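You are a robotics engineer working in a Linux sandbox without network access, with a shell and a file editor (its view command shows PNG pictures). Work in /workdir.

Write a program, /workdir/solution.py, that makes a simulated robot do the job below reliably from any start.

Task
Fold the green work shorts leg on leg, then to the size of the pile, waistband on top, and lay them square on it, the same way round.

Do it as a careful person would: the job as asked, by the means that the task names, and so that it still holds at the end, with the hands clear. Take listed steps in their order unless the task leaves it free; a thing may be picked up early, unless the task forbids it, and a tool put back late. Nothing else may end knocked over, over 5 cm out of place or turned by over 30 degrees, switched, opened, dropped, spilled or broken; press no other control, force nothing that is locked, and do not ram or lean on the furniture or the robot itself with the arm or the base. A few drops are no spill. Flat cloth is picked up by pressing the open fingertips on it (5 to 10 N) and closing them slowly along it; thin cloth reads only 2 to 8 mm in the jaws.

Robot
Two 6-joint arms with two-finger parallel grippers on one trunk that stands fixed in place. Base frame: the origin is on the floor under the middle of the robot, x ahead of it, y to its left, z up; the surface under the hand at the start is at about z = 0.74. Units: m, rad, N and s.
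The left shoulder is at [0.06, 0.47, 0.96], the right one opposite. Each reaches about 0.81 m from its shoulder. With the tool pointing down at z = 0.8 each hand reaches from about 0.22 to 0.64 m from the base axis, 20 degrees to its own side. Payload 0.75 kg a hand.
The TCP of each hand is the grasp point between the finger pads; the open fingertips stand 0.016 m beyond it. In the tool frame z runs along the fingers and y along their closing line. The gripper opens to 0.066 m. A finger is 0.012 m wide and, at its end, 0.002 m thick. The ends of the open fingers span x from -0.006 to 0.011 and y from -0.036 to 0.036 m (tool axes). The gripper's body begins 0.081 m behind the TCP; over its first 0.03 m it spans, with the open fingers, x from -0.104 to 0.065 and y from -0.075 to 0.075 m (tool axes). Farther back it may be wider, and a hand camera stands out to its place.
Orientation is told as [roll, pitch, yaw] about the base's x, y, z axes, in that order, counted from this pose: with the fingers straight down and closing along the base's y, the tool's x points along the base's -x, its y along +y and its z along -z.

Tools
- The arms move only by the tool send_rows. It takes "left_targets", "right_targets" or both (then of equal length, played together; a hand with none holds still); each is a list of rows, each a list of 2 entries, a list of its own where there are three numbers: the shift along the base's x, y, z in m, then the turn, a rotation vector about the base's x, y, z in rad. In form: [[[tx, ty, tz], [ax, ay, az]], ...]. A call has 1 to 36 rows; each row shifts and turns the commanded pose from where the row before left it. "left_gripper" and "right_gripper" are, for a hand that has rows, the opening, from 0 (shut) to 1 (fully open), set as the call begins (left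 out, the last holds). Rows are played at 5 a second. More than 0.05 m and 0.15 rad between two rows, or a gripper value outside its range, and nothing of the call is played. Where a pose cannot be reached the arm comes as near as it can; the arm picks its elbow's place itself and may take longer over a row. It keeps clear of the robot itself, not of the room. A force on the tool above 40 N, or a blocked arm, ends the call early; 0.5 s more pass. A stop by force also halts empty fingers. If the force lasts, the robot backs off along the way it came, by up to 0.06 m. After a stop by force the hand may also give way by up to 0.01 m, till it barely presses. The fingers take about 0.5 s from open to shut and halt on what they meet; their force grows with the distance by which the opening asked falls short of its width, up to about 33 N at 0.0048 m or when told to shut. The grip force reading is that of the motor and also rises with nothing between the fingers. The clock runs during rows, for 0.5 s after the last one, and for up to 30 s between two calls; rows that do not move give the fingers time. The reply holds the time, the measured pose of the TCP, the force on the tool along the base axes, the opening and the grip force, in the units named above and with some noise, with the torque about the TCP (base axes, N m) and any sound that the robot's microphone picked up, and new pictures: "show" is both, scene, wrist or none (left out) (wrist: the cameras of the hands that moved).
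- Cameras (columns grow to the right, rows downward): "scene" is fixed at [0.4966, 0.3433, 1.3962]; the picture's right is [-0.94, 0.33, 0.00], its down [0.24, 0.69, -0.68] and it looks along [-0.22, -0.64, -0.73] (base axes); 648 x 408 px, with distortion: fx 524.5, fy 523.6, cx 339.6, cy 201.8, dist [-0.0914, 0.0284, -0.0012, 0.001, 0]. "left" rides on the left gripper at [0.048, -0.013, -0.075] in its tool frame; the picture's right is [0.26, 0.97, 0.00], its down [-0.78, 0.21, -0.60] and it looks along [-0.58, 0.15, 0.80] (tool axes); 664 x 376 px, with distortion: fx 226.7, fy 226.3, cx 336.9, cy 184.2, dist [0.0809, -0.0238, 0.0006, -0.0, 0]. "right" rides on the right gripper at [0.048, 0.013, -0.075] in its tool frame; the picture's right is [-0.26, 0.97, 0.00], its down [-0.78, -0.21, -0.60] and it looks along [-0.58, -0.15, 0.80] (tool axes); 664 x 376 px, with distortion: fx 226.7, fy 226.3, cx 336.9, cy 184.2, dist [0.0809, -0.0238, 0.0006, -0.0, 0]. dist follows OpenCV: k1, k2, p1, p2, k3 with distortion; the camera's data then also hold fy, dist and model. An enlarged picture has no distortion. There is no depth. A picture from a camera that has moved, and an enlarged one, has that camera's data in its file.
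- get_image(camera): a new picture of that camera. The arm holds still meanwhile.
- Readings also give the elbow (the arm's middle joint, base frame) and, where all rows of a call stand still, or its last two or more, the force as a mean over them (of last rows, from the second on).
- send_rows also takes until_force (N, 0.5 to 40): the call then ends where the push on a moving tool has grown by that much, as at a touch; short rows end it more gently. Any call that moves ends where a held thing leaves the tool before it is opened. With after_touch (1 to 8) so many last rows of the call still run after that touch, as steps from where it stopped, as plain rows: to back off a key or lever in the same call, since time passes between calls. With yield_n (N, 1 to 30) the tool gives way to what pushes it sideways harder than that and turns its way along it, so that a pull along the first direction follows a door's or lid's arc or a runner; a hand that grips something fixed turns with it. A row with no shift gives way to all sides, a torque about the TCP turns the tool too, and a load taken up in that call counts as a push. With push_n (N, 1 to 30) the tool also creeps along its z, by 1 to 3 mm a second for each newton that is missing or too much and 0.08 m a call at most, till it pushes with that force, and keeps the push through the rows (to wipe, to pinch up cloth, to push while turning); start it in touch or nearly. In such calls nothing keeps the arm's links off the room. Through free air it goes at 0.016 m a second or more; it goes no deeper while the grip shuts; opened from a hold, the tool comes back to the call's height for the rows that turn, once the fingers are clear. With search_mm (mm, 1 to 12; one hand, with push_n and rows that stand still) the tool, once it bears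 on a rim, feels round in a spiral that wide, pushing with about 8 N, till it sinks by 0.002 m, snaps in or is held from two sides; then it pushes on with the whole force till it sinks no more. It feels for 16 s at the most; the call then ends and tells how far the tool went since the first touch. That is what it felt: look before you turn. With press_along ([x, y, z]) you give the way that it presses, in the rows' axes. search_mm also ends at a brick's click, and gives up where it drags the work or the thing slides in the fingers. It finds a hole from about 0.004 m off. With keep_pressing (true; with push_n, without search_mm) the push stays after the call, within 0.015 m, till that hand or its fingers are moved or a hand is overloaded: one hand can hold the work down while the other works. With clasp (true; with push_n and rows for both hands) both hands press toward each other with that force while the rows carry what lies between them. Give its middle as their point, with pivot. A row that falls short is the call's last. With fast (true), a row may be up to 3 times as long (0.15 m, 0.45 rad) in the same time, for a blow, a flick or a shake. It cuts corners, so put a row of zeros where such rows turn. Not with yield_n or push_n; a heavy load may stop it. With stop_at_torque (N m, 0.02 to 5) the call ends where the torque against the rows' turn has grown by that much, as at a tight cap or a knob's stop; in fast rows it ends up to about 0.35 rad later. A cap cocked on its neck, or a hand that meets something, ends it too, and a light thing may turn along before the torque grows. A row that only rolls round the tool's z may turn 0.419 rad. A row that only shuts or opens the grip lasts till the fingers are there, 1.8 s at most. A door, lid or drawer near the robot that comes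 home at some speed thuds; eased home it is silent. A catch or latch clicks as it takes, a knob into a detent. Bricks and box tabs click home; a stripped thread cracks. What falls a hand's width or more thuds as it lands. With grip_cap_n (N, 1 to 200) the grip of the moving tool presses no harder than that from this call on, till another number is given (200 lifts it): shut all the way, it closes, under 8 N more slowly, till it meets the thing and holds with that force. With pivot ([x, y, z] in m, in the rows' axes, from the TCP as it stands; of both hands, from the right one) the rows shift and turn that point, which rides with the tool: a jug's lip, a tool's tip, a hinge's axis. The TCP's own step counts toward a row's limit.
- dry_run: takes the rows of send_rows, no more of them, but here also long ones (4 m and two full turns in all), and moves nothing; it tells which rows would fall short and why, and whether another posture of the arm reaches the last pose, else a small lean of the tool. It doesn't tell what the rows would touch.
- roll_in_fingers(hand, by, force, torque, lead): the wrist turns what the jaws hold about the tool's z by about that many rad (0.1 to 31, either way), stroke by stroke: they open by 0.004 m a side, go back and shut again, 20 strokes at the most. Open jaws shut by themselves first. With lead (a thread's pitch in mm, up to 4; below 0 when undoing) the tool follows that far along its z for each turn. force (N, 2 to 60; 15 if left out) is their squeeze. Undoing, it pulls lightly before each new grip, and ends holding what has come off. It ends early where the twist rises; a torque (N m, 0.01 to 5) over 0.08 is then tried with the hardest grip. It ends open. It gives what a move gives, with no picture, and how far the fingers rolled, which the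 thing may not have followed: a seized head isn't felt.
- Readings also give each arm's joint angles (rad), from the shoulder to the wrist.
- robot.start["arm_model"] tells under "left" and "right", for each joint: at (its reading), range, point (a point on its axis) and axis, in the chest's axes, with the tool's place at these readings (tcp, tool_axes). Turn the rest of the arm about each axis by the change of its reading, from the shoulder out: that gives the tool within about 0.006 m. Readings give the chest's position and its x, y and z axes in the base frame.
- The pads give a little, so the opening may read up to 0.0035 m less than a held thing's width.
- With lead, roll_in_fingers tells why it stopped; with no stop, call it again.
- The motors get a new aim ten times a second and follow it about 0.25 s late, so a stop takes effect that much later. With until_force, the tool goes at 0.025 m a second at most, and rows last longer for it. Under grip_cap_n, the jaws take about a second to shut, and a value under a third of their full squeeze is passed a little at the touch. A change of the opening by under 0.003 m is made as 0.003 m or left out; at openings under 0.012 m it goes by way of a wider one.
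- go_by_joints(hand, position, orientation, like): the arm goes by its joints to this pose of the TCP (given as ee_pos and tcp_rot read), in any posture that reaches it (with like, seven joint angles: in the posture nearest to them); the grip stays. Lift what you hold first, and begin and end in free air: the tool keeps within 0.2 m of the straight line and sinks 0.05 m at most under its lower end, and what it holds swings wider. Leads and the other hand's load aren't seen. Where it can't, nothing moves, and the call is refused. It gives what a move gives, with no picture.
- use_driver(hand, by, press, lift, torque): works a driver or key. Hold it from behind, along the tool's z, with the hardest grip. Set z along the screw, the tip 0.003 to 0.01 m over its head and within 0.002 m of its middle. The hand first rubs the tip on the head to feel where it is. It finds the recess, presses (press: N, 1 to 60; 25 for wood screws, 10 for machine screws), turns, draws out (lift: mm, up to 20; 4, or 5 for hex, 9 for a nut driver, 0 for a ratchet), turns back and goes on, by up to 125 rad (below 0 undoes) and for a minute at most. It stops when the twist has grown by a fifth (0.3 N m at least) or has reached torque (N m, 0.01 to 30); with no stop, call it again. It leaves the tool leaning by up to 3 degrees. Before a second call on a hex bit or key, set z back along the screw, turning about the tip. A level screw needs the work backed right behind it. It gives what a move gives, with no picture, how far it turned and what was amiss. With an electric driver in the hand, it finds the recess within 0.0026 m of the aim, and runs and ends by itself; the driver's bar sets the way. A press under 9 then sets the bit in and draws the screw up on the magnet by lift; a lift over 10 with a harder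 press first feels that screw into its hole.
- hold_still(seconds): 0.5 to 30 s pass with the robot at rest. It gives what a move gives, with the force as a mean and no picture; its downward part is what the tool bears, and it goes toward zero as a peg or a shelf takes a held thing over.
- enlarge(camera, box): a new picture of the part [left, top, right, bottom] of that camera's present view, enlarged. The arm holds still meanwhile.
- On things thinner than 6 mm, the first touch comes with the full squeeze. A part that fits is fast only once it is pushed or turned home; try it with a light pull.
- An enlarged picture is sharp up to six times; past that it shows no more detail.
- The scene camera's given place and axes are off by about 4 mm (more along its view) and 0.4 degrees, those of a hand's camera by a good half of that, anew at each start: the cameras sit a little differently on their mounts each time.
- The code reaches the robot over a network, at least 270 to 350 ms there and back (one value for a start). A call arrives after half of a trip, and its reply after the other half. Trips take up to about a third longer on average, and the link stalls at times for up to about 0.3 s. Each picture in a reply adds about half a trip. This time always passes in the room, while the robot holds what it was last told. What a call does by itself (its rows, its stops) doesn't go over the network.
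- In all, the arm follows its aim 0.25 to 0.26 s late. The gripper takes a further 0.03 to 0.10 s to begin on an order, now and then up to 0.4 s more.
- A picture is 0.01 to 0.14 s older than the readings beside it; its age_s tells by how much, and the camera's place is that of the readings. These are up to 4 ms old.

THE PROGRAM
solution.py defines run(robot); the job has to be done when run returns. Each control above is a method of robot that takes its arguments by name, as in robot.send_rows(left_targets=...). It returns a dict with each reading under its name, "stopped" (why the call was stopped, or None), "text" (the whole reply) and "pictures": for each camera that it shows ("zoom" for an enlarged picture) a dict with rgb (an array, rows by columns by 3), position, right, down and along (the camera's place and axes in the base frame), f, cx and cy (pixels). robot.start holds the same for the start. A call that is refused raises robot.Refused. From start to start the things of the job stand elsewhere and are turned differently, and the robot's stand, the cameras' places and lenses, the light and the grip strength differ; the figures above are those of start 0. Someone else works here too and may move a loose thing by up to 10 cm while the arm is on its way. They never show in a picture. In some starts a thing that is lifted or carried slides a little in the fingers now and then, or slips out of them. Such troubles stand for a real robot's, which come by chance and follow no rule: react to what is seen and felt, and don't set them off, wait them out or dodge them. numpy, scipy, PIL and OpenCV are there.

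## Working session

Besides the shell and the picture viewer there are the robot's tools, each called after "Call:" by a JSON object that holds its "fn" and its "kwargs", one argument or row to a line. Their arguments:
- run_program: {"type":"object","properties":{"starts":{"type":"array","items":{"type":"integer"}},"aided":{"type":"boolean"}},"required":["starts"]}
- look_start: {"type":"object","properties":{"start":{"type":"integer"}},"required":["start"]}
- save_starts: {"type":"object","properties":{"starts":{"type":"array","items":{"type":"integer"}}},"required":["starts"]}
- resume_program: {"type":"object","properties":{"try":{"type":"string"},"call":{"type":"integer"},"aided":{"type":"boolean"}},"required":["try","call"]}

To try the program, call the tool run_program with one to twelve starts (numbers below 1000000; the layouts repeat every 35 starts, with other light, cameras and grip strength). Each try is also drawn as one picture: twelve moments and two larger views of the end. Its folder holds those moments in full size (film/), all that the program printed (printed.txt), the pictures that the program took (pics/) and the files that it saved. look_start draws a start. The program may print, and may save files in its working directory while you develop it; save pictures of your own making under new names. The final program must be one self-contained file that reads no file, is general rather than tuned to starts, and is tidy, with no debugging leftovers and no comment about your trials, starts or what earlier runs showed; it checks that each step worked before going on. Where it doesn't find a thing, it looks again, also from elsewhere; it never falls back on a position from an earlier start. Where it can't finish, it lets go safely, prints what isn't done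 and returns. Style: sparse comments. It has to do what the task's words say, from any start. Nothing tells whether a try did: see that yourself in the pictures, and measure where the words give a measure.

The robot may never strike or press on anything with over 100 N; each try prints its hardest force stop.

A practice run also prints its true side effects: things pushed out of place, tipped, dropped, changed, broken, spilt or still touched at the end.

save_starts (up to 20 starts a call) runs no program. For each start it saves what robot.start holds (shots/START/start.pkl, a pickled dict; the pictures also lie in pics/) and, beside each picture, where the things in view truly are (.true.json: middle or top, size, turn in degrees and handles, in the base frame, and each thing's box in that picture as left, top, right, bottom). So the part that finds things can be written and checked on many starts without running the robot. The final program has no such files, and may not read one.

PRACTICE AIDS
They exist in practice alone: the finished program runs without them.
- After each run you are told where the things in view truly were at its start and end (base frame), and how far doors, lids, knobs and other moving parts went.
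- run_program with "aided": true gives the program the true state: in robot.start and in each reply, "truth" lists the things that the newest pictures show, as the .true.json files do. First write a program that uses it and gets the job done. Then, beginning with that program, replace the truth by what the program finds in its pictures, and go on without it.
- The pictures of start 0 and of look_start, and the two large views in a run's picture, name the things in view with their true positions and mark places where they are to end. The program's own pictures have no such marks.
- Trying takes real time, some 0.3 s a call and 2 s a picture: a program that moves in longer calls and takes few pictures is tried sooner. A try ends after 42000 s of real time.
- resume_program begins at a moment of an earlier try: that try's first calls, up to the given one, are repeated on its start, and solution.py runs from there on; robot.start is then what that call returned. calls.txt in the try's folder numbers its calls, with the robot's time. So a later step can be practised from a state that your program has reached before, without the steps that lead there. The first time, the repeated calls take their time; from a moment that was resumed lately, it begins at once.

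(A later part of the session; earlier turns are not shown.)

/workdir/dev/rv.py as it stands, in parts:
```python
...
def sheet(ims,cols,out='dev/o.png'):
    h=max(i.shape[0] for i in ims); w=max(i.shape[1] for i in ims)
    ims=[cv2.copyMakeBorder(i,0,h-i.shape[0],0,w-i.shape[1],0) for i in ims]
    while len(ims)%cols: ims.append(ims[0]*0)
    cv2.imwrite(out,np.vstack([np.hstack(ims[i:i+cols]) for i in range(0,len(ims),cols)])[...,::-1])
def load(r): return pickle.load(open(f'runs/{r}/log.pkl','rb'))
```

```bash
cd /workdir; cat dev/rig.py dev/dbg.py dev/v1.py
```

```text
# ---------------------------------------------------------------- motion

class Rig:
    """The two arms, driven in calibrated coordinates. A pose is (fingertips' middle, tool axes)."""

    def __init__(self, robot):
        self.robot, self.now = robot, robot.start
        self.errors = np.zeros(len(SPREAD))
        self.aim = {h: tool(self.now, h) for h in HANDS}
        self.whites = {c: View(c, self.now).white() for c in self.now['pictures']}

    def shifted(self, hand, tip, R, sign):
        """From a pose as read to the true one (sign 1), or back (sign -1)."""
        k = 15 * HANDS.index(hand)
        p, C = tip, R
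        for _ in range(1 if sign > 0 else 3):
            e = sign * hinges(hand, p, C, p) @ self.errors[k:k + 9]
            p, C = tip + e[3:], turn(e[:3]) @ R
        return p, C

    def pose(self, hand):
        return self.shifted(hand, *tool(self.now, hand), 1)

    def goal(self, hand):
        return self.shifted(hand, *self.aim[hand], 1)

    def width(self, hand):
        return self.now[hand + '_width']

    def strain(self, hand, tip, R, sink=0.0):
        return strain(hand, *self.shifted(hand, tip, R, -1), sink).sum()

    def lean(self, hand, tip, R, sink=0.0, cost=(1, 1, 1)):
        """The pose with the least lean from R that the arm can take."""
        p, C = self.shifted(hand, tip, R, -1)
        best = np.zeros(3)
        if strain(hand, p, C, sink).any():
            for span in (1.0, 0.25, 0.06, 0.015):
                v = best + span * TURNS
                best = v[np.argmin(((v * cost)**2).sum(1) + 300 * strain(hand, p, C @ turn(v), sink).sum(0))]
        return tip, R @ turn(best)

    def views(self):
        return [View(c, self.now).place(self.errors).segment(self.whites[c]) for c in self.now['pictures']]

    def send(self, **call):
        self.now = self.robot.send_rows(**call)
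        return not (self.now['stopped'] or 'out of reach' in self.now['text'])

    def move(self, paths, step=0.048, grip=None, hold=0, show='none', **options):
        """Plays each hand's list of poses, in step with each other. False if the call ended early."""
        paths = {h: [self.aim[h]] + [self.shifted(h, *q, -1) for q in (p if isinstance(p, list) else [p])] for h, p in paths.items()}
        legs = max(map(len, paths.values()))
        paths = {h: p + p[-1:] * (legs - len(p)) for h, p in paths.items()}
        spins = {h: np.array([between(a[1], b[1]) for a, b in zip(p, p[1:])]) for h, p in paths.items()}
        length = np.zeros(legs - 1)
        for h, p in paths.items():
            spin = np.linalg.norm(spins[h], axis=1)
            length = np.maximum(length, (np.linalg.norm(np.diff([q[0] for q in p], axis=0), axis=1) + 0.02 * spin) / step)
            length = np.maximum(length, spin / 0.145)
        marks = np.r_[0, np.cumsum(length + 1e-6)]
        count = int(np.ceil(marks[-1]))
        place = np.interp(np.linspace(0, marks[-1], count + 1), marks, np.arange(legs))
        leg = np.minimum(place.astype(int), legs - 2)
        rows = {}
        for h, p in paths.items():
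            Rs = [turn(spins[h][i] * k) @ p[i][1] for i, k in zip(leg, place - leg)]
            tcps = [p[i][0] + k * (p[i + 1][0] - p[i][0]) - R @ TIP for i, k, R in zip(leg, place - leg, Rs)]
            rows[h] = [[(tcps[i + 1] - tcps[i]).tolist(), between(Rs[i], Rs[i + 1]).tolist()] for i in range(count)]
            rows[h] += [[[0, 0, 0], [0, 0, 0]]] * hold
        for i in range(0, count + hold, 36):
            call = {h + '_targets': r[i:i + 36] for h, r in rows.items()}
            if grip is not None:
                call.update({h + '_gripper': grip[h] if isinstance(grip, dict) else grip for h in rows})
            if not self.send(show=show if i + 36 >= count + hold else 'none', **call, **options):
                self.settle(paths)
                return False
        self.aim.update({h: p[-1] for h, p in paths.items()})
        if 'push_n' in options:
            for h in paths:
                self.aim[h] = at(self.aim[h][0], tool(self.now, h)[0][2] - 0.008), self.aim[h][1]
        return True

    def settle(self, hands):
        """Counts the next move from where the hands are, so that it makes up for their lag."""
        self.aim.update({h: tool(self.now, h) for h in hands})

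    def stay(self, hands, **options):
        return self.move({h: self.goal(h) for h in hands}, **options)

    def rise(self, hands, dz, **options):
        return self.move({h: self.lean(h, self.goal(h)[0] + dz * Z, self.goal(h)[1]) for h in hands}, **options)

    def route(self, hand, tip, R):
        """A way to the pose on which the wrist turns within its range."""
        start = self.goal(hand)
        yaws = [heading(C[:2, 1] @ rot2(np.pi / 2)) for C in (start[1], R)]
        arms = [heading(p - SHOULDER[hand]) for p in (start[0], tip)]
        swing = wrap(yaws[1] - arms[1]) - wrap(yaws[0] - arms[0]) + arms[1] - arms[0]
        ks = np.linspace(0, 1, 2 + int(abs(swing) / 0.9))[1:-1]
        return [self.lean(hand, start[0] + k * (tip - start[0]), ori(yaws[0] + k * swing)) for k in ks] + [self.lean(hand, tip, R)]

    def look(self, **stands):
        """Pictures from the given (place, height, yaw, pitch) of each open hand."""
        paths = {h: self.route(h, at(xy, z), ori(yaw, pitch)) for h, (xy, z, yaw, pitch) in stands.items()}
        self.move(paths, grip=1, hold=1, show='both')
        return self.views()

    def hover(self, spots, opening, **options):
        return self.move({h: self.route(h, p + 0.07 * Z, R) + [(p + 0.03 * Z, R)] for h, (p, R) in spots.items()}, grip=opening, **options)

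    def press(self, spots, force):
        self.settle(spots)
        return self.move({h: (p + 0.004 * Z, R) for h, (p, R) in spots.items()}, step=0.015, hold=3, push_n=force, press_along=PRESS)

    def stroke(self, paths, step):
        """Slides the cloth under the shut fingertips."""
        first = {h: p[0] for h, p in paths.items()}
        self.hover(first, 0)
        self.press(first, 2)
        self.move({h: [(at(p, self.goal(h)[0][2]), R) for p, R in path[1:]] for h, path in paths.items()}, step=step, push_n=2, press_along=PRESS)
        self.rise(paths, 0.08)

    def spot(self, hand, xy, yaw, pitch=0.0, stiffness=1.5):
        """The pose on the cloth nearest to the given yaw and pitch that keeps both fingertips level."""
        tip = at(xy, ZT + 0.001)
        p, C = self.shifted(hand, tip, ori(yaw, pitch), -1)
        a, b = (x.ravel() for x in np.meshgrid(D(np.arange(-30, 31, 2)), D(np.arange(-50, 51, 2))))
        Rs = Rot.from_euler('ZY', np.c_[yaw + a, -pitch - b]).as_matrix() @ DOWN
        cost = (stiffness * a)**2 + b**2 + 300 * strain(hand, p, C @ ori(yaw, pitch).T @ Rs, 0.022).sum(0)
        return tip, Rs[cost.argmin()]

    def pinch(self, spots, force):
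        self.press(spots, force)
        for _ in range(2):
            off = {h: np.arcsin(R[2, 1]) - np.arcsin(self.pose(h)[1][2, 1]) for h, (_, R) in spots.items()}
            if max(map(abs, off.values())) > D(0.45):
                self.move({h: (self.goal(h)[0], self.goal(h)[1] @ turn([-1.2 * off[h], 0, 0])) for h in spots}, hold=1, push_n=force, press_along=PRESS)
        self.stay(spots, grip=0, show='wrist')


import time, pickle, sys
np.set_printoptions(precision=4, suppress=True, linewidth=220)
_print = print
def print(*a):
    _print(*a, file=open('out.txt', 'a'))
def angs(R):
    a = np.degrees(Rot.from_matrix(R @ DOWN).as_euler('ZXY'))
    return np.array([a[0], -a[2], a[1]]).round(1)
LOG = []; T0 = time.time()
_send, _move = Rig.send, Rig.move
def send(s, **c):
    ok = _send(s, **c); LOG.append(dict(s.now, errors=s.errors.copy())); return ok
def move(s, paths, **k):
    want = {h: (p[-1] if isinstance(p, list) else p) for h, p in paths.items()}
    ok = _move(s, paths, **k); L = s.now
    f = sys._getframe(1); tag = f.f_code.co_name + '<' + f.f_back.f_code.co_name
    extra = [l for l in L['text'].split('\n') if l and not l.startswith(('left_', 'right_', 't:', 'chest', 'left joints allow', 'right joints allow', 'pictures'))]
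    print(f"[{len(LOG)} {tag}] t={L['t']} wall={time.time()-T0:.0f} {L['stopped'] or ''} {extra or ''}")
    for h in paths:
        p, R = s.pose(h)
        print('   ', h[0], p.round(3), angs(R), 'err', (1000*(p - want[h][0])).round(0), np.degrees(between(want[h][1], R) @ R).round(1), 'F', L[h + '_ft_force'], 'Tx', round(L[h + '_wrist_torque'] @ R[:, 0], 2), 'w', L[h + '_width'])
    t = truth(s)
    if t and L['pictures']: print('    T', np.array(t['own_corners']).round(3).tolist(), 'neck', t['neck'], 'top', t['top_z'], 'open', t['lies_open'])
    return ok
Rig.send, Rig.move = send, move
def truth(s, name='green'):
    for t in s.now.get('truth') or []:
        if t['name'].startswith(name) and (name == 'green' or t['centre'][2] > 0.757): return t
def save():
    pickle.dump(LOG, open('log.pkl', 'wb'))
def variant(robot, table):
    p = robot.start['pictures']['scene']['position']
    return min(table, key=lambda k: np.linalg.norm(np.array(CAMS[k]) - p))
def note(*a):
    def f(x):
        if isinstance(x, dict): return {k: f(v) for k, v in x.items()}
        if isinstance(x, (list, tuple)): return [f(v) for v in x]
        if isinstance(x, np.ndarray): return x.round(4).tolist()
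        if isinstance(x, (float, np.floating)): return round(float(x), 4)
        return x
    print('==', *[f(x) for x in a]); NOTES.append((len(LOG), a))
NOTES = []
def save():
    pickle.dump(LOG, open('log.pkl', 'wb')); pickle.dump(NOTES, open('notes.pkl', 'wb'))
def pick_variant(robot):
    T = {17: (0.0, 0), 19: (0.008, 0), 33: (0.016, 0), 31: (0.0, -12), 5: (0.008, -12), 15: (0.016, -12), 10: (0.0, 0), 0: (0.008, 0), 16: (0.016, 0), 28: (0.0, -12), 26: (0.008, -12), 20: (0.016, -12)}
    k = variant(robot, T); extra, roll = T[k]
    V = dict(extra=extra, roll=roll, off=-0.003, length=0.27); print(k, V)
    return V
```

```bash
cd /workdir; cat dev/j1.py; cat dev/rv.py; ls runs | tail -30
```

```text
# ---------------------------------------------------------------- the job

class Trouble(Exception):
    pass


def fit_pile(views, guess, span):
    edges = gather(views, 0.76, 0.768, 'tan_rim')
    pose = locate(FOLDED, edges, guess, span)
    return pose, support(FOLDED, edges, pose)[0]


def pile_stands(pile):
    return [(loc(pile, -0.03, 0.0), 1.04, pile[2], D(-20)), (loc(pile, -0.02, 0.09), 1.04, pile[2] + D(80), D(-12))]


def survey(rig):
    looks = [rig.views()]
    looks.append(rig.look(left=([0.36, 0.25], 0.93, D(-50), D(-10)), right=([0.36, -0.1], 0.93, D(50), D(-10))))
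    pose = locate(FLAT, gather(looks[0], ZT, ZT), np.array([0.22, 0.04, 0]))
    rig.errors, poses = calibrate(looks, [pose] * 2, rig.errors)
    views = [v.place(rig.errors) for v in looks[0]] + rig.look(right=([0.38, -0.45], 1.04, 0, D(-15)))
    pile, seen = fit_pile(views, np.array([0.43, -0.5, 0]), (0.2, 0.22, 0.6))
    note('survey', poses[-1], pile, seen)
    return poses[-1], pile


def slide(rig, start, end):
    ks = np.linspace(0, 1, 7)
    spots = np.array([(s, l) for s in np.arange(0.08, 0.43, 0.02) for l in np.arange(-0.26, 0.27, 0.02)
                      if abs(l) < np.interp(s, *HALF[5:-1].T) - 0.05 and (s > 0.24 or abs(l) > 0.08)])
    swing = end[2] - start[2]
    track = np.array([(1 - k) * loc(start, 0.23) + k * loc(end, 0.23) + (spots - [0.23, 0]) @ rot2(start[2] + k * swing).T for k in ks])
    cost = {}
    for h in HANDS:
        r = np.linalg.norm(track - SHOULDER[h][:2], axis=2)
        cost[h] = 5 * np.maximum(r.max(0) - 0.6, 0) + 10 * np.maximum(0.26 - track[..., 0].min(0), 0) + 10 * np.maximum(0.3 - r.min(0), 0)
    apart = np.linalg.norm(spots[:, None] - spots, axis=2)
    off = np.linalg.norm((spots[:, None] + spots) / 2 - [0.23, 0], axis=2)
    order = (track[:, :, None, 1] - track[:, None, :, 1]).min(0)
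    total = cost['left'][:, None] + cost['right'] - np.minimum(apart, 0.34) + 0.7 * off + 5 * np.maximum(0.24 - apart, 0) + 5 * np.maximum(0.1 - order, 0)
    pick = np.unravel_index(total.argmin(), total.shape)
    rig.stroke({h: [rig.lean(h, at(p, ZT), ori(swing * (k - 0.5)), 0.025) for p, k in zip(track[:, i], ks)] for h, i in zip(HANDS, pick)}, 0.035)


def swung(pose, angle):
    """The pose of a leg that is turned about the crotch."""
    return np.r_[loc(pose, 0.188) - 0.188 * u(pose[2] + angle), pose[2] + angle]


def find_flat(rig, guess):
    views = rig.look(left=(loc(guess, 0.38, 0.05), 0.95, guess[2], D(8)), right=(loc(guess, 0.08, -0.05), 0.95, guess[2], D(-15)))
    edges = gather(views, ZT - 0.002, ZT + 0.002)
    pose = locate(FLAT, edges, guess, (0.1, 0.1, 0.25))
    seat = refine(SEAT, edges, pose)
    legs = {h: locate(LEG[h], edges, seat, (0.03, 0.03, 0.16)) for h in HANDS}
    note('flat', seat, support(SEAT, edges, seat), *[x for h in HANDS for x in (legs[h], support(LEG[h], edges, legs[h]))])
    return seat, legs


def find_corners(rig, legs):
    edges = gather(rig.views(), ZT - 0.002, ZT + 0.002)
    return {h: locate(LEG[h], edges, legs[h], (0.015, 0.015, 0.08)) for h in HANDS}


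def corner(legs, hand):
    return loc(legs[hand], -0.002, 0.034 * SIDE[hand])


def close_legs(rig, seat, legs):
    middle = (corner(legs, 'left') + corner(legs, 'right')) / 2
    paths = {}
    for h, k in SIDE.items():
        start, shift = loc(legs[h], 0.11, 0.168 * k), middle - corner(legs, h) - k * 0.013 * u(seat[2] + np.pi / 2)
        paths[h] = [rig.lean(h, at(p, ZT), ori(seat[2]), 0.02) for p in (start, start + shift)]
    rig.stroke(paths, 0.015)
    middle = middle + 0.014 * u(seat[2])
    return {h: np.r_[middle - rot2(a) @ [0, 0.036 * k], a] for h, k in SIDE.items() for a in [legs[h][2] + k * D(6.5)]}


def take_hems(rig, seat, legs):
    def hem():
        return {'right': rig.spot('right', (corner(legs, 'left') + corner(legs, 'right')) / 2 + 0.016 * u(seat[2]), seat[2], 0, 4)}

    rig.move({'left': rig.route('left', at(loc(seat, 0.3, 0.2), 0.93), ori(seat[2] + D(60), D(-5)))}, grip=1)
    rig.hover(hem(), 1, show='wrist', hold=1)
    legs = find_corners(rig, legs)
    note('corners', corner(legs, 'left'), corner(legs, 'right'), legs)
    rig.pinch(hem(), 8)
    low = rig.goal('right')
    inset = (rig.pose('right')[0][:2] - (corner(legs, 'left') + corner(legs, 'right')) / 2) @ u(seat[2])
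    rig.move({'right': rig.lean('right', low[0] + at(0.008 * u(seat[2]), 0.1), low[1]), 'left': rig.goal('left')}, show='both')
    note('hems', rig.width('right'), inset)
    return inset


class Bar:
    """Both hands holding cloth on a level line, from the first hand to the second."""

    def __init__(self, rig, first, second, yaws, span=None):
        A, B = rig.pose(first)[0], rig.pose(second)[0]
        self.rig, self.middle, self.angle = rig, (A + B)[:2] / 2, heading(B - A)
        self.start = np.linalg.norm((B - A)[:2])
        self.span = span or self.start + 0.002
        self.hands = {h: (k, yaw, p[2], Rot.from_matrix(ori(self.angle + yaw).T @ rig.goal(h)[1]).as_rotvec())
                      for h, k, yaw, p in zip((first, second), (-0.5, 0.5), yaws, (A, B))}

    def poses(self, middle, angle, z, done=1.0, roll=0.0):
        span = self.start + min(1, 2 * done) * (self.span - self.start)
        return {h: self.rig.lean(h, at(middle + k * span * u(angle), max(z, low if done < 1 else 0)),
                                 turn(roll * at(u(angle), 0)) @ ori(angle + yaw) @ turn((1 - done) * lean), 0.01 if z < 0.8 else -0.005)
                for h, (k, yaw, low, lean) in self.hands.items()}

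    def play(self, steps, **options):
        return self.rig.move({h: [q[h] for q in steps] for h in HANDS}, **options)

    def lift(self, middle, angle, height):
        return [self.poses(self.middle + (middle - self.middle) * k**1.5, self.angle + wrap(angle - self.angle) * k**1.5,
                           ZT + height * min(1, 1.25 * k), k) for k in np.linspace(0, 1, 11)[1:]]

    def lay(self, start, end, angle, top, bottom, roll=0.0):
        return [self.poses(start + (end - start) * k, angle, ZT + bottom + (top - bottom) * (1 - k**1.17), 1, roll * k) for k in np.linspace(0, 1, 9)[1:]]


def clearance(pile):
    """How far to the left of the usual place the folds must be laid."""
    return np.clip(max(loc(pile, s, 0.16)[1] for s in (-0.14, 0.1)) + 0.27, 0, 0.025)


def fold_legs(rig, seat, inset, pile, V):
    waist = {'left': rig.spot('left', loc(seat, 0.44, V['off']), seat[2], 0, 2.5)}
    rig.hover(waist, 1, show='wrist', hold=1)
    rig.pinch(waist, 8)
    grip = (rig.pose('left')[0][:2] - seat[:2]) @ u(seat[2])
    bar = Bar(rig, 'right', 'left', (0, 0), grip + 0.002 - inset + V['extra'])
    note('span', bar.start, bar.span)
    angle = D(82)
    end = np.array([0.265, -0.19 + clearance(pile)]) + bar.span / 2 * u(angle)
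    top = end + 0.305 * u(angle - np.pi / 2)
    bar.play(bar.lift(top, angle, 0.315), show='both')
    if min(map(rig.width, HANDS)) < 0.001:
        raise Trouble('the shorts slipped')
    bar.play(bar.lay(top, end, angle, 0.28, 0.012, D(V['roll'])), show='wrist')
    guess = np.r_[rig.pose('left')[0][:2] - rot2(angle + D(3)) @ [0.44, -0.02], angle + D(3)]
    rig.stay(HANDS, grip=0.8)
    rig.rise(HANDS, 0.09)
    return guess


def find_halved(rig, guess, pile):
    a = guess[2]
    views = rig.look(left=(loc(guess, 0.34, -0.08), 0.99, a - D(90), D(-15)), right=(loc(guess, 0.05, -0.14), 0.99, a, D(-15)))
    above = []
    for stand, left in zip(pile_stands(pile), [(loc(guess, 0.4, -0.11), 0.99, a - D(180), D(-15)), (loc(guess, 0.27, -0.19), 0.99, a - D(270), D(-15))]):
        above += rig.look(left=left, right=stand)
    pile, seen = fit_pile(above, pile, (0.13, 0.13, 0.3))
    edges = gather(views + above, ZT + 0.002, ZT + 0.014)
    pose = locate(HALVED, edges, guess, (0.06, 0.06, 0.2))
    lines = [border(edges, loc(pose, s, l), pose[2] + D(f), n) for s, l, f, n in
             [(0.48, -0.11, 0, 0.17), (0, -0.18, 180, 0.25), (0.21, 0, 90, 0.08), (0.35, 0, 90, 0.22), (0.08, -0.314, -84.7, 0.15), (0.225, -0.2865, -80, 0.07)]]
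    note('halved', pose, support(HALVED, edges, pose), lines, 'pile', pile, seen)
    return pose, lines, pile


def fold_across(rig, pose, lines, pile, V):
    waist, _, spine, _, _, outer = [np.zeros(2) if x is None else x for x in lines]
    s = 0.48 + waist[0] - V['length']
    skew = 0.5 * waist[1]
    A, B = loc(pose, s - 0.09 * skew, spine[0] - 0.024), loc(pose, s + 0.14 * skew, -0.288 - outer[0] + 0.036)
    g, span = heading(B - A), np.linalg.norm(B - A)
    note('across', A, B, span)
    if span < 0.205:
        raise Trouble('too narrow')
    spots = {'left': rig.spot('left', A, g - np.pi, D(-6)), 'right': rig.spot('right', B, g)}
    rig.move({'left': rig.route('left', at(A + [0, 0.03], 0.86), spots['left'][1]), 'right': rig.route('right', at(B - [0, 0.07], 0.88), ori(g, 0.2))}, grip=1)
    rig.hover(spots, 1, show='wrist', hold=1)
    rig.pinch(spots, 7)
    if min(map(rig.width, HANDS)) < 0.001:
        raise Trouble('missed')
    bar = Bar(rig, 'left', 'right', (-np.pi, 0))
    angle = D(-40)
    end = np.array([0.285, -0.06 + clearance(pile)]) + bar.span / 2 * u(angle)
    top = end + 0.23 * u(angle + np.pi / 2)
    bar.play(bar.lift(top, angle, 0.225), show='both')
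    bar.play(bar.lay(top, end, angle, 0.185, 0.02), show='wrist')
    a = angle + np.pi / 2
    guess = np.r_[rig.pose('left')[0][:2] - rot2(a) @ [-0.125, 0.133], a]
    rig.stay(['left'], grip=0.8)
    rig.rise(['left'], 0.1)
    return guess


def find_package(rig, guess):
    a = guess[2]
    views = rig.look(left=(loc(guess, 0.04, 0.1), 1.0, a - D(180), D(-12)))
    views += rig.look(left=(loc(guess, -0.02, 0.11), 1.0, a - D(90), D(-12)))
    edges = gather(views, ZT + 0.008, ZT + 0.028)
    pose = locate(FOLDED, edges, guess, (0.04, 0.04, 0.16))
    lines = [border(edges, loc(pose, s, l), pose[2] + D(f), n) for s, l, f, n in
             [(0, 0.157, 90, 0.24), (0.134, 0.06, 0, 0.17), (-0.136, 0.04, 180, 0.2), (-0.02, -0.141, -85, 0.13)]]
    note('package', pose, support(FOLDED, edges, pose), lines)
    return pose


def tow(start, end, hitch):
    """Grip places and headings that draw the folded shorts from one pose to the other, as a trailer."""
    slant, length = D(49), 0.24
    ways = [u(p[2] + slant) for p in (start, end)]
    A0, A1 = (loc(p, *hitch) + length * w for p, w in zip((start, end), ways))
    T0, T1 = (-np.linalg.norm(A1 - A0) * w for w in ways)
    k = np.linspace(0, 1, 17)[1:, None]
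    axle = (2 * k**3 - 3 * k * k + 1) * A0 + (k**3 - 2 * k * k + k) * T0 + (3 * k * k - 2 * k**3) * A1 + (k**3 - k * k) * T1
    ahead = (6 * k * k - 6 * k) * (A0 - A1) + (3 * k * k - 4 * k + 1) * T0 + (3 * k * k - 2 * k) * T1
    return axle + length * ahead / np.linalg.norm(ahead, axis=1)[:, None], wrap(heading(-ahead.T) - slant)


def lay_on_pile(rig, pose, pile):
    hitch = (rig.pose('right')[0][:2] - pose[:2]) @ rot2(pose[2])
    places, angles = tow(pose, np.r_[loc(pile, -0.003), pile[2]], hitch)
    note('tow', hitch, places[[3, 7, 11, 15]], np.degrees(angles[[3, 7, 11, 15]]))
    heights = np.interp(np.arange(16), [0, 1, 10, 15], [0.815, 0.825, 0.825, 0.797])
    path = [rig.lean('right', at(p, z), ori(a - np.pi / 2)) for p, z, a in zip(places, heights, angles)]
    for i, j in ((0, 6), (6, 10), (10, 13), (13, 16)):
        middle = places[j - 1] - rot2(angles[j - 1]) @ hitch
        eye = np.array([0.36, max(-0.1, middle[1] + 0.22)])
        aim = np.arctan2(np.linalg.norm(middle - eye) - 0.05, 0.3) - D(14)
        watch = rig.lean('left', at(eye, 1.0), ori(heading(middle - eye), aim))
        rig.move({'right': path[i:j], 'left': watch}, show='both', step=0.035, hold=1)
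    rig.stay(['right'], grip=0.8)
    rig.rise(['right'], 0.1)
    for stand in pile_stands(pile):
        rig.look(right=stand, left=([0.36, 0.15], 1.0, D(-60), 0))


def run(robot):
    V = pick_variant(robot)
    rig = Rig(robot)
    try:
        pose, pile = survey(rig)
        x = np.clip(pose[0] - 0.02, 0.232, 0.26)
        goal = np.array([x, np.clip(pose[1], 0.02, 0.055), D(22 + (x - 0.232) * 100)])
        slide(rig, pose, goal)
        seat, legs = find_flat(rig, goal)
        legs = close_legs(rig, seat, legs)
        inset = take_hems(rig, seat, legs)
        guess = fold_legs(rig, seat, inset, pile, V)
        pose, lines, pile = find_halved(rig, guess, pile)
        guess = fold_across(rig, pose, lines, pile, V)
        lay_on_pile(rig, find_package(rig, guess), pile)
    except Trouble as trouble:
        note('trouble', trouble)
    finally:
        save()
import sys,pickle
exec(open('dev/core.py').read())
def rect(v,z,x0,x1,y0,y1,res=0.001):
    X,Y=np.meshgrid(np.arange(x1,x0,-res),np.arange(y1,y0,-res),indexing='ij')
    px=v.project(np.stack([X,Y,np.full_like(X,z)],-1)).astype('f4')
    return cv2.remap(v.rgb,px[...,0],px[...,1],cv2.INTER_LINEAR)
def vw(L,i,c): return View(c,L[i]).place(L[i]['errors'])
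def sheet(ims,cols,out='dev/o.png'):
    h=max(i.shape[0] for i in ims); w=max(i.shape[1] for i in ims)
    ims=[cv2.copyMakeBorder(i,0,h-i.shape[0],0,w-i.shape[1],0) for i in ims]
    while len(ims)%cols: ims.append(ims[0]*0)
    cv2.imwrite(out,np.vstack([np.hstack(ims[i:i+cols]) for i in range(0,len(ims),cols)])[...,::-1])
def load(r): return pickle.load(open(f'runs/{r}/log.pkl','rb'))
014_start281
014_start316
014_start351
014_start36
014_start386
014_start71
015_start1
015_start106
015_start141
015_start176
015_start211
015_start246
015_start281
015_start316
015_start351
015_start36
015_start386
015_start71
016_start0
016_start10
016_start15
016_start16
016_start17
016_start19
016_start20
016_start26
016_start28
016_start31
016_start33
016_start5
```

```bash
cd /workdir; for n in 17 33 5 15 20 16 19; do echo "#### $n"; grep -E '^(==|[0-9]+ \{)' runs/016_start$n/out.txt | cut -c1-420; done; ls runs/016_start17 runs/016_start17/film
```

```text
#### 17
17 {'extra': 0.0, 'roll': 0, 'off': -0.003, 'length': 0.27}
== survey [0.2811, 0.1158, 0.0054] [0.4693, -0.415, -0.04] 0.8636
== flat [0.2575, 0.0574, 0.4085] [0.5834, 0.6824] [0.2619, 0.1099, 0.1201] [0.6918, 0.7008] [0.2731, 0.0818, 0.3295] [0.6878, 0.7441]
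== corners [0.2921, 0.0568] [0.2798, 0.119] {'left': [0.3026, 0.0244, 0.2565], 'right': [0.2754, 0.1528, 0.1897]}
== hems 0.0072 0.0178
== span 0.388 0.4288
== halved [0.2039, -0.1717, 1.3483] [0.8947, 0.737] [[-0.002, 0.0114], [-0.0058, -0.012], [-0.0138, -0.0433], [-0.0098, 0.1071], [-0.0026, -0.0298], [-0.0005, -0.0711]] pile [0.4685, -0.4178, -0.0524] 0.9587
== across [0.2866, 0.0223] [0.4953, -0.0236] 0.2137
== package [0.4541, -0.0452, 0.8789] [0.8366, 0.6681] [[-0.0001, 0.0078], [0.0018, 0.0171], [0.005, -0.0985], [-0.028, -0.1599]]
== tow [-0.111, -0.0806] [[0.5602, -0.2555], [0.6196, -0.3556], [0.5772, -0.477], [0.3504, -0.4923]] [69.6242, 69.9181, 49.6909, -3.0039]
#### 33
33 {'extra': 0.016, 'roll': 0, 'off': -0.003, 'length': 0.27}
== survey [0.1799, 0.1196, -0.007] [0.3573, -0.4303, 0.1598] 0.8115
== flat [0.194, 0.0907, 0.2067] [0.5822, 0.5892] [0.2007, 0.0889, 0.1951] [0.3347, 0.7329] [0.2255, 0.049, 0.4334] [0.7388, 0.8492]
== corners [0.2462, 0.0253] [0.2251, 0.0937] {'left': [0.2581, -0.0066, 0.2986], 'right': [0.217, 0.1268, 0.2986]}
== hems 0.0074 0.018
== span 0.3925 0.4466
== halved [0.2722, -0.18, 1.4908] [0.6573, 0.4246] [[0.0011, 0.0444], [0.0135, -0.1382], [0.0006, -0.1123], [-0.0012, 0.032], None, None] pile [0.3569, -0.4322, 0.1626] 0.9659
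== across [0.3122, 0.0265] [0.5405, 0.0133] 0.2286
== trouble missed
#### 5
5 {'extra': 0.008, 'roll': -12, 'off': -0.003, 'length': 0.27}
== survey [0.1842, 0.0211, 0.0006] [0.4767, -0.5179, 0.3439] 0.8689
== flat [0.2137, 0.0202, 0.2997] [0.4895, 0.7251] [0.2146, 0.0256, 0.2958] [0.298, 0.7228] [0.2256, 0.0013, 0.4478] [0.702, 0.838]
== corners [0.2513, -0.0352] [0.2265, 0.0374] {'left': [0.2651, -0.0663, 0.3567], 'right': [0.2172, 0.0701, 0.3365]}
== hems 0.0034 0.0162
== span 0.4071 0.4379
== halved [0.2485, -0.2016, 1.434] [0.6493, 0.4038] [[0.001, 0.1297], [0.0069, -0.0972], [-0.0053, 0.0738], [0.0031, 0.0532], None, None] pile [0.4807, -0.5202, 0.3414] 0.9713
== across [0.3056, -0.0023] [0.5282, -0.0179] 0.2232
== trouble missed
#### 15
15 {'extra': 0.016, 'roll': -12, 'off': -0.003, 'length': 0.27}
== survey [0.1804, -0.0299, -0.0019] [0.3882, -0.5534, 0.0604] 0.9318
== flat [0.2078, 0.0224, 0.2763] [0.5253, 0.7388] [0.2216, 0.0177, 0.3108] [0.4816, 0.6884] [0.2301, -0.0103, 0.4853] [0.6735, 0.8233]
== corners [0.26, -0.0441] [0.2334, 0.0273] {'left': [0.2724, -0.0758, 0.3134], 'right': [0.2227, 0.0596, 0.3775]}
== hems 0.0078 0.0157
== span 0.3992 0.4469
== halved [0.2094, -0.1765, 1.3433] [0.652, 0.4583] [[-0.0123, -0.0086], [0.0009, -0.0196], [-0.025, 0.1416], [-0.0044, 0.1091], [-0.029, -0.0443], [-0.0156, 0.1848]] pile [0.3891, -0.5523, 0.0599] 0.9695
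== across [0.3017, 0.0054] [0.4841, -0.0378] 0.1874
== trouble too narrow
#### 20
20 {'extra': 0.016, 'roll': -12, 'off': -0.003, 'length': 0.27}
== survey [0.1809, 0.0179, -0.0013] [0.3946, -0.5036, -0.2062] 0.9659
== flat [0.2091, 0.028, 0.2882] [0.5352, 0.7469] [0.2156, 0.0236, 0.3243] [0.3163, 0.7373] [0.2274, 0.0032, 0.4428] [0.6837, 0.8403]
== corners [0.2495, -0.0257] [0.2293, 0.0341] {'left': [0.2632, -0.0569, 0.3542], 'right': [0.2202, 0.0669, 0.3308]}
== hems 0.0034 0.0151
== span 0.4048 0.447
== halved [0.2148, -0.1798, 1.3563] [0.6253, 0.404] [[-0.0093, 0.0191], [-0.0016, -0.0846], [-0.0199, 0.1729], [-0.0015, 0.1414], [-0.0285, -0.074], [-0.0172, -0.0102]] pile [0.395, -0.5045, -0.2035] 0.9587
== across [0.3003, 0.0061] [0.4872, -0.0324] 0.1909
== trouble too narrow
#### 16
16 {'extra': 0.016, 'roll': 0, 'off': -0.003, 'length': 0.27}
== survey [0.1816, 0.071, -0.005] [0.3849, -0.4694, 0.3589] 0.851
== flat [0.2173, 0.0608, 0.3278] [0.6094, 0.6375] [0.2182, 0.0669, 0.2758] [0.4204, 0.6394] [0.2266, 0.0442, 0.4273] [0.6918, 0.7439]
== corners [0.2562, 0.0191] [0.2377, 0.0847] {'left': [0.2715, -0.0113, 0.4095], 'right': [0.2314, 0.1182, 0.2435]}
== hems 0.0039 0.0185
== span 0.4009 0.4438
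== halved [0.2021, -0.1813, 1.368] [0.7987, 0.599] [[-0.0017, 0.0433], [-0.0007, -0.0016], [-0.018, 0.0882], [-0.0136, 0.0422], [-0.0026, 0.0101], [-0.0051, -0.0499]] pile [0.3874, -0.4687, 0.3591] 0.9695
== across [0.2848, 0.0124] [0.4866, -0.024] 0.205
== trouble too narrow
#### 19
19 {'extra': 0.008, 'roll': 0, 'off': -0.003, 'length': 0.27}
== survey [0.2816, 0.1207, 0.0096] [0.6133, -0.4267, -0.1392] 0.8923
== flat [0.2584, 0.0587, 0.4107] [0.6391, 0.6667] [0.2628, 0.1122, 0.1253] [0.6816, 0.6705] [0.2737, 0.0848, 0.3306] [0.6163, 0.8]
== corners [0.278, 0.1039] [0.277, 0.1074] {'left': [0.2875, 0.0712, 0.2251], 'right': [0.2708, 0.1409, 0.2417]}
== hems 0.0061 0.0213
== span 0.3872 0.4321
== halved [0.2077, -0.1672, 1.3515] [0.9667, 0.7008] [[-0.0001, 0.0416], [-0.0038, -0.0119], [-0.0119, 0.0828], [-0.0053, 0.0645], [-0.0006, 0.0086], [0.0005, 0.0225]] pile [0.6142, -0.4301, -0.1363] 0.9892
== across [0.2879, 0.0281] [0.5004, -0.0144] 0.2167
== package [0.4551, -0.0293, 0.8973] [0.7989, 0.6781] [[-0.0001, 0.0075], [-0.0066, 0.0069], [-0.0006, -0.0053], [-0.0241, -0.1819]]
== tow [-0.1186, -0.0875] [[0.6397, -0.2291], [0.7683, -0.3212], [0.7898, -0.469], [0.4818, -0.5002]] [84.3264, 89.0491, 69.0726, -7.807]
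runs/016_start17:
calls.txt
film
film.png
log.pkl
notes.pkl
out.txt
pics
printed.txt
solution.py

runs/016_start17/film:
00_0s.png
01_6s.png
02_23s.png
03_39s.png
04_54s.png
05_64s.png
06_77s.png
07_90s.png
08_104s.png
09_110s.png
10_123s.png
11_127s.png
```

View /workdir/runs/016_start17/film.png

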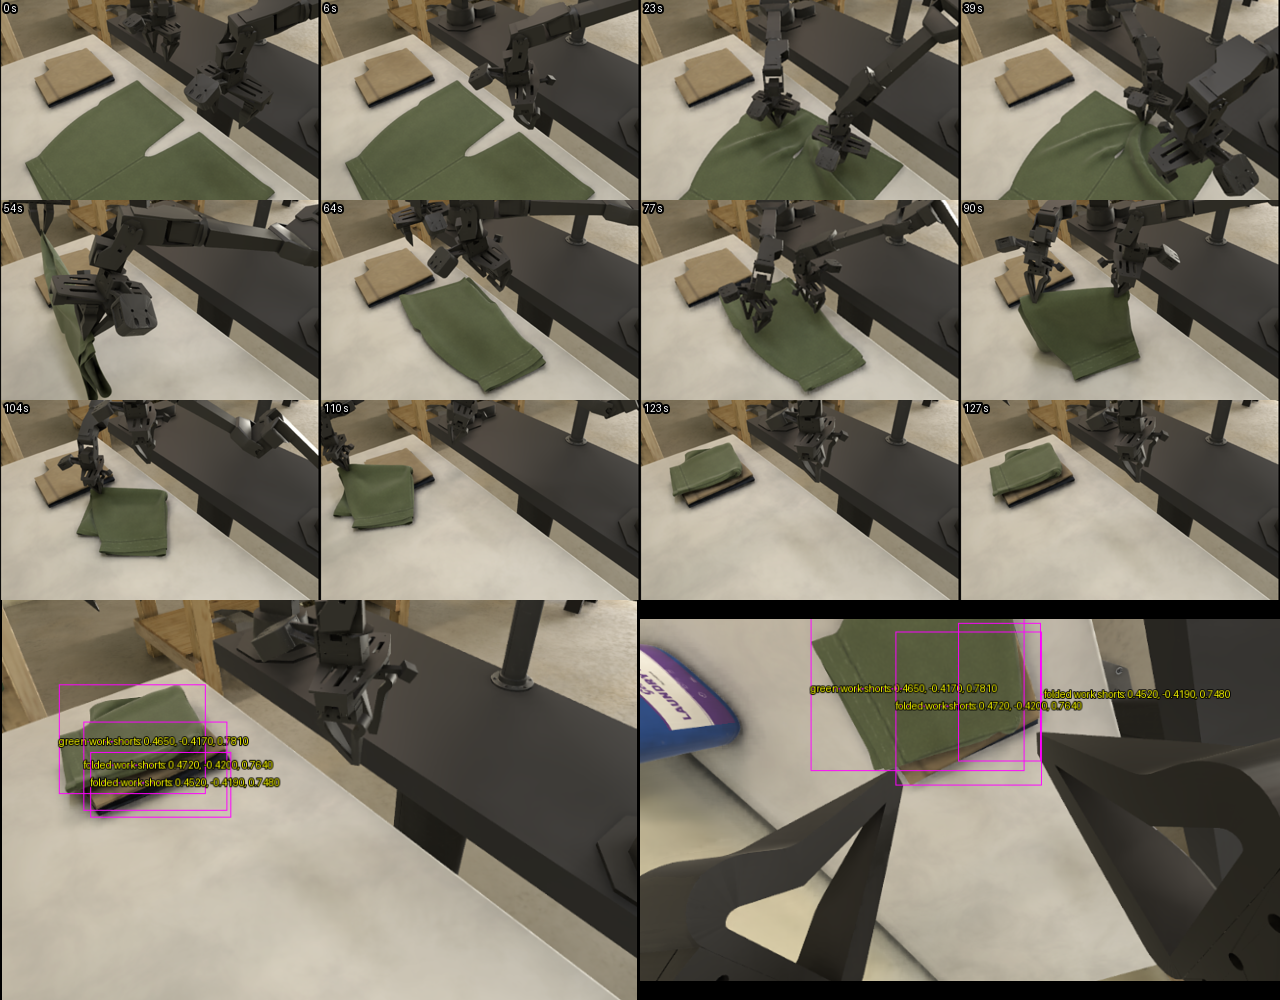

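```bash
cd /workdir; grep -E '^\[' runs/016_start5/out.txt | cut -c1-150; cat > /tmp/a1.py <<'E'
exec(open('dev/rv.py').read())
import re
def idx(r,tag):
    return [int(m.group(1))-1 for m in re.finditer(r'^\[(\d+) '+tag, open(f'runs/{r}/out.txt').read(), re.M)]
ims=[]
for n in sys.argv[1:]:
    r='016_start'+n; L=load(r)
    a=idx(r,'hover<take_hems')[0]; b=idx(r,'stay<pinch')[0]; c=idx(r,'take_hems<run')[-1]
    for i,cam in ((a,'right'),(b,'right'),(c,'right'),(c,'left')):
        im=L[i]['pictures'][cam]['rgb'].copy(); im=cv2.resize(im,None,fx=0.72,fy=0.72,interpolation=cv2.INTER_AREA)
        cv2.putText(im,f'{n} {i}',(5,20),0,0.6,(255,255,0),2); ims.append(im)
sheet(ims,4)
E
python3 /tmp/a1.py 33 5 15 20 16 17
```

```text
[1 look<survey] t=2.4 wall=13  
[2 look<survey] t=5.8 wall=25  
[3 hover<stroke] t=8.9 wall=34  
[4 press<stroke] t=10.9 wall=100  
[5 stroke<slide] t=12.8 wall=231  
[6 rise<stroke] t=14.0 wall=291  
[7 look<find_flat] t=16.2 wall=300  
[8 hover<stroke] t=19.2 wall=308  
[9 press<stroke] t=21.3 wall=349  
[10 stroke<close_legs] t=23.2 wall=456  
[11 rise<stroke] t=24.4 wall=503  
[12 take_hems<run] t=26.8 wall=515  
[13 hover<take_hems] t=28.7 wall=520  
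[14 press<pinch] t=30.9 wall=562  
[15 pinch<take_hems] t=32.2 wall=621  
[16 stay<pinch] t=34.6 wall=730  
[17 take_hems<run] t=36.2 wall=795  
[18 hover<fold_legs] t=39.9 wall=882  
[19 press<pinch] t=41.8 wall=935  
[20 stay<pinch] t=44.3 wall=1014  
[21 play<fold_legs] t=48.1 wall=1120  
[22 play<fold_legs] t=51.6 wall=1230  
[23 stay<fold_legs] t=54.2 wall=1310  
[24 rise<fold_legs] t=55.5 wall=1333  
[25 look<find_halved] t=58.9 wall=1342  
[26 look<find_halved] t=62.7 wall=1351  
[27 look<find_halved] t=66.7 wall=1360  
[28 fold_across<run] t=70.9 wall=1368  
[29 hover<fold_across] t=72.6 wall=1379  
[30 press<pinch] t=74.7 wall=1414  
[31 pinch<fold_across] t=75.9 wall=1441  
[32 stay<pinch] t=81.7 wall=1617  
```

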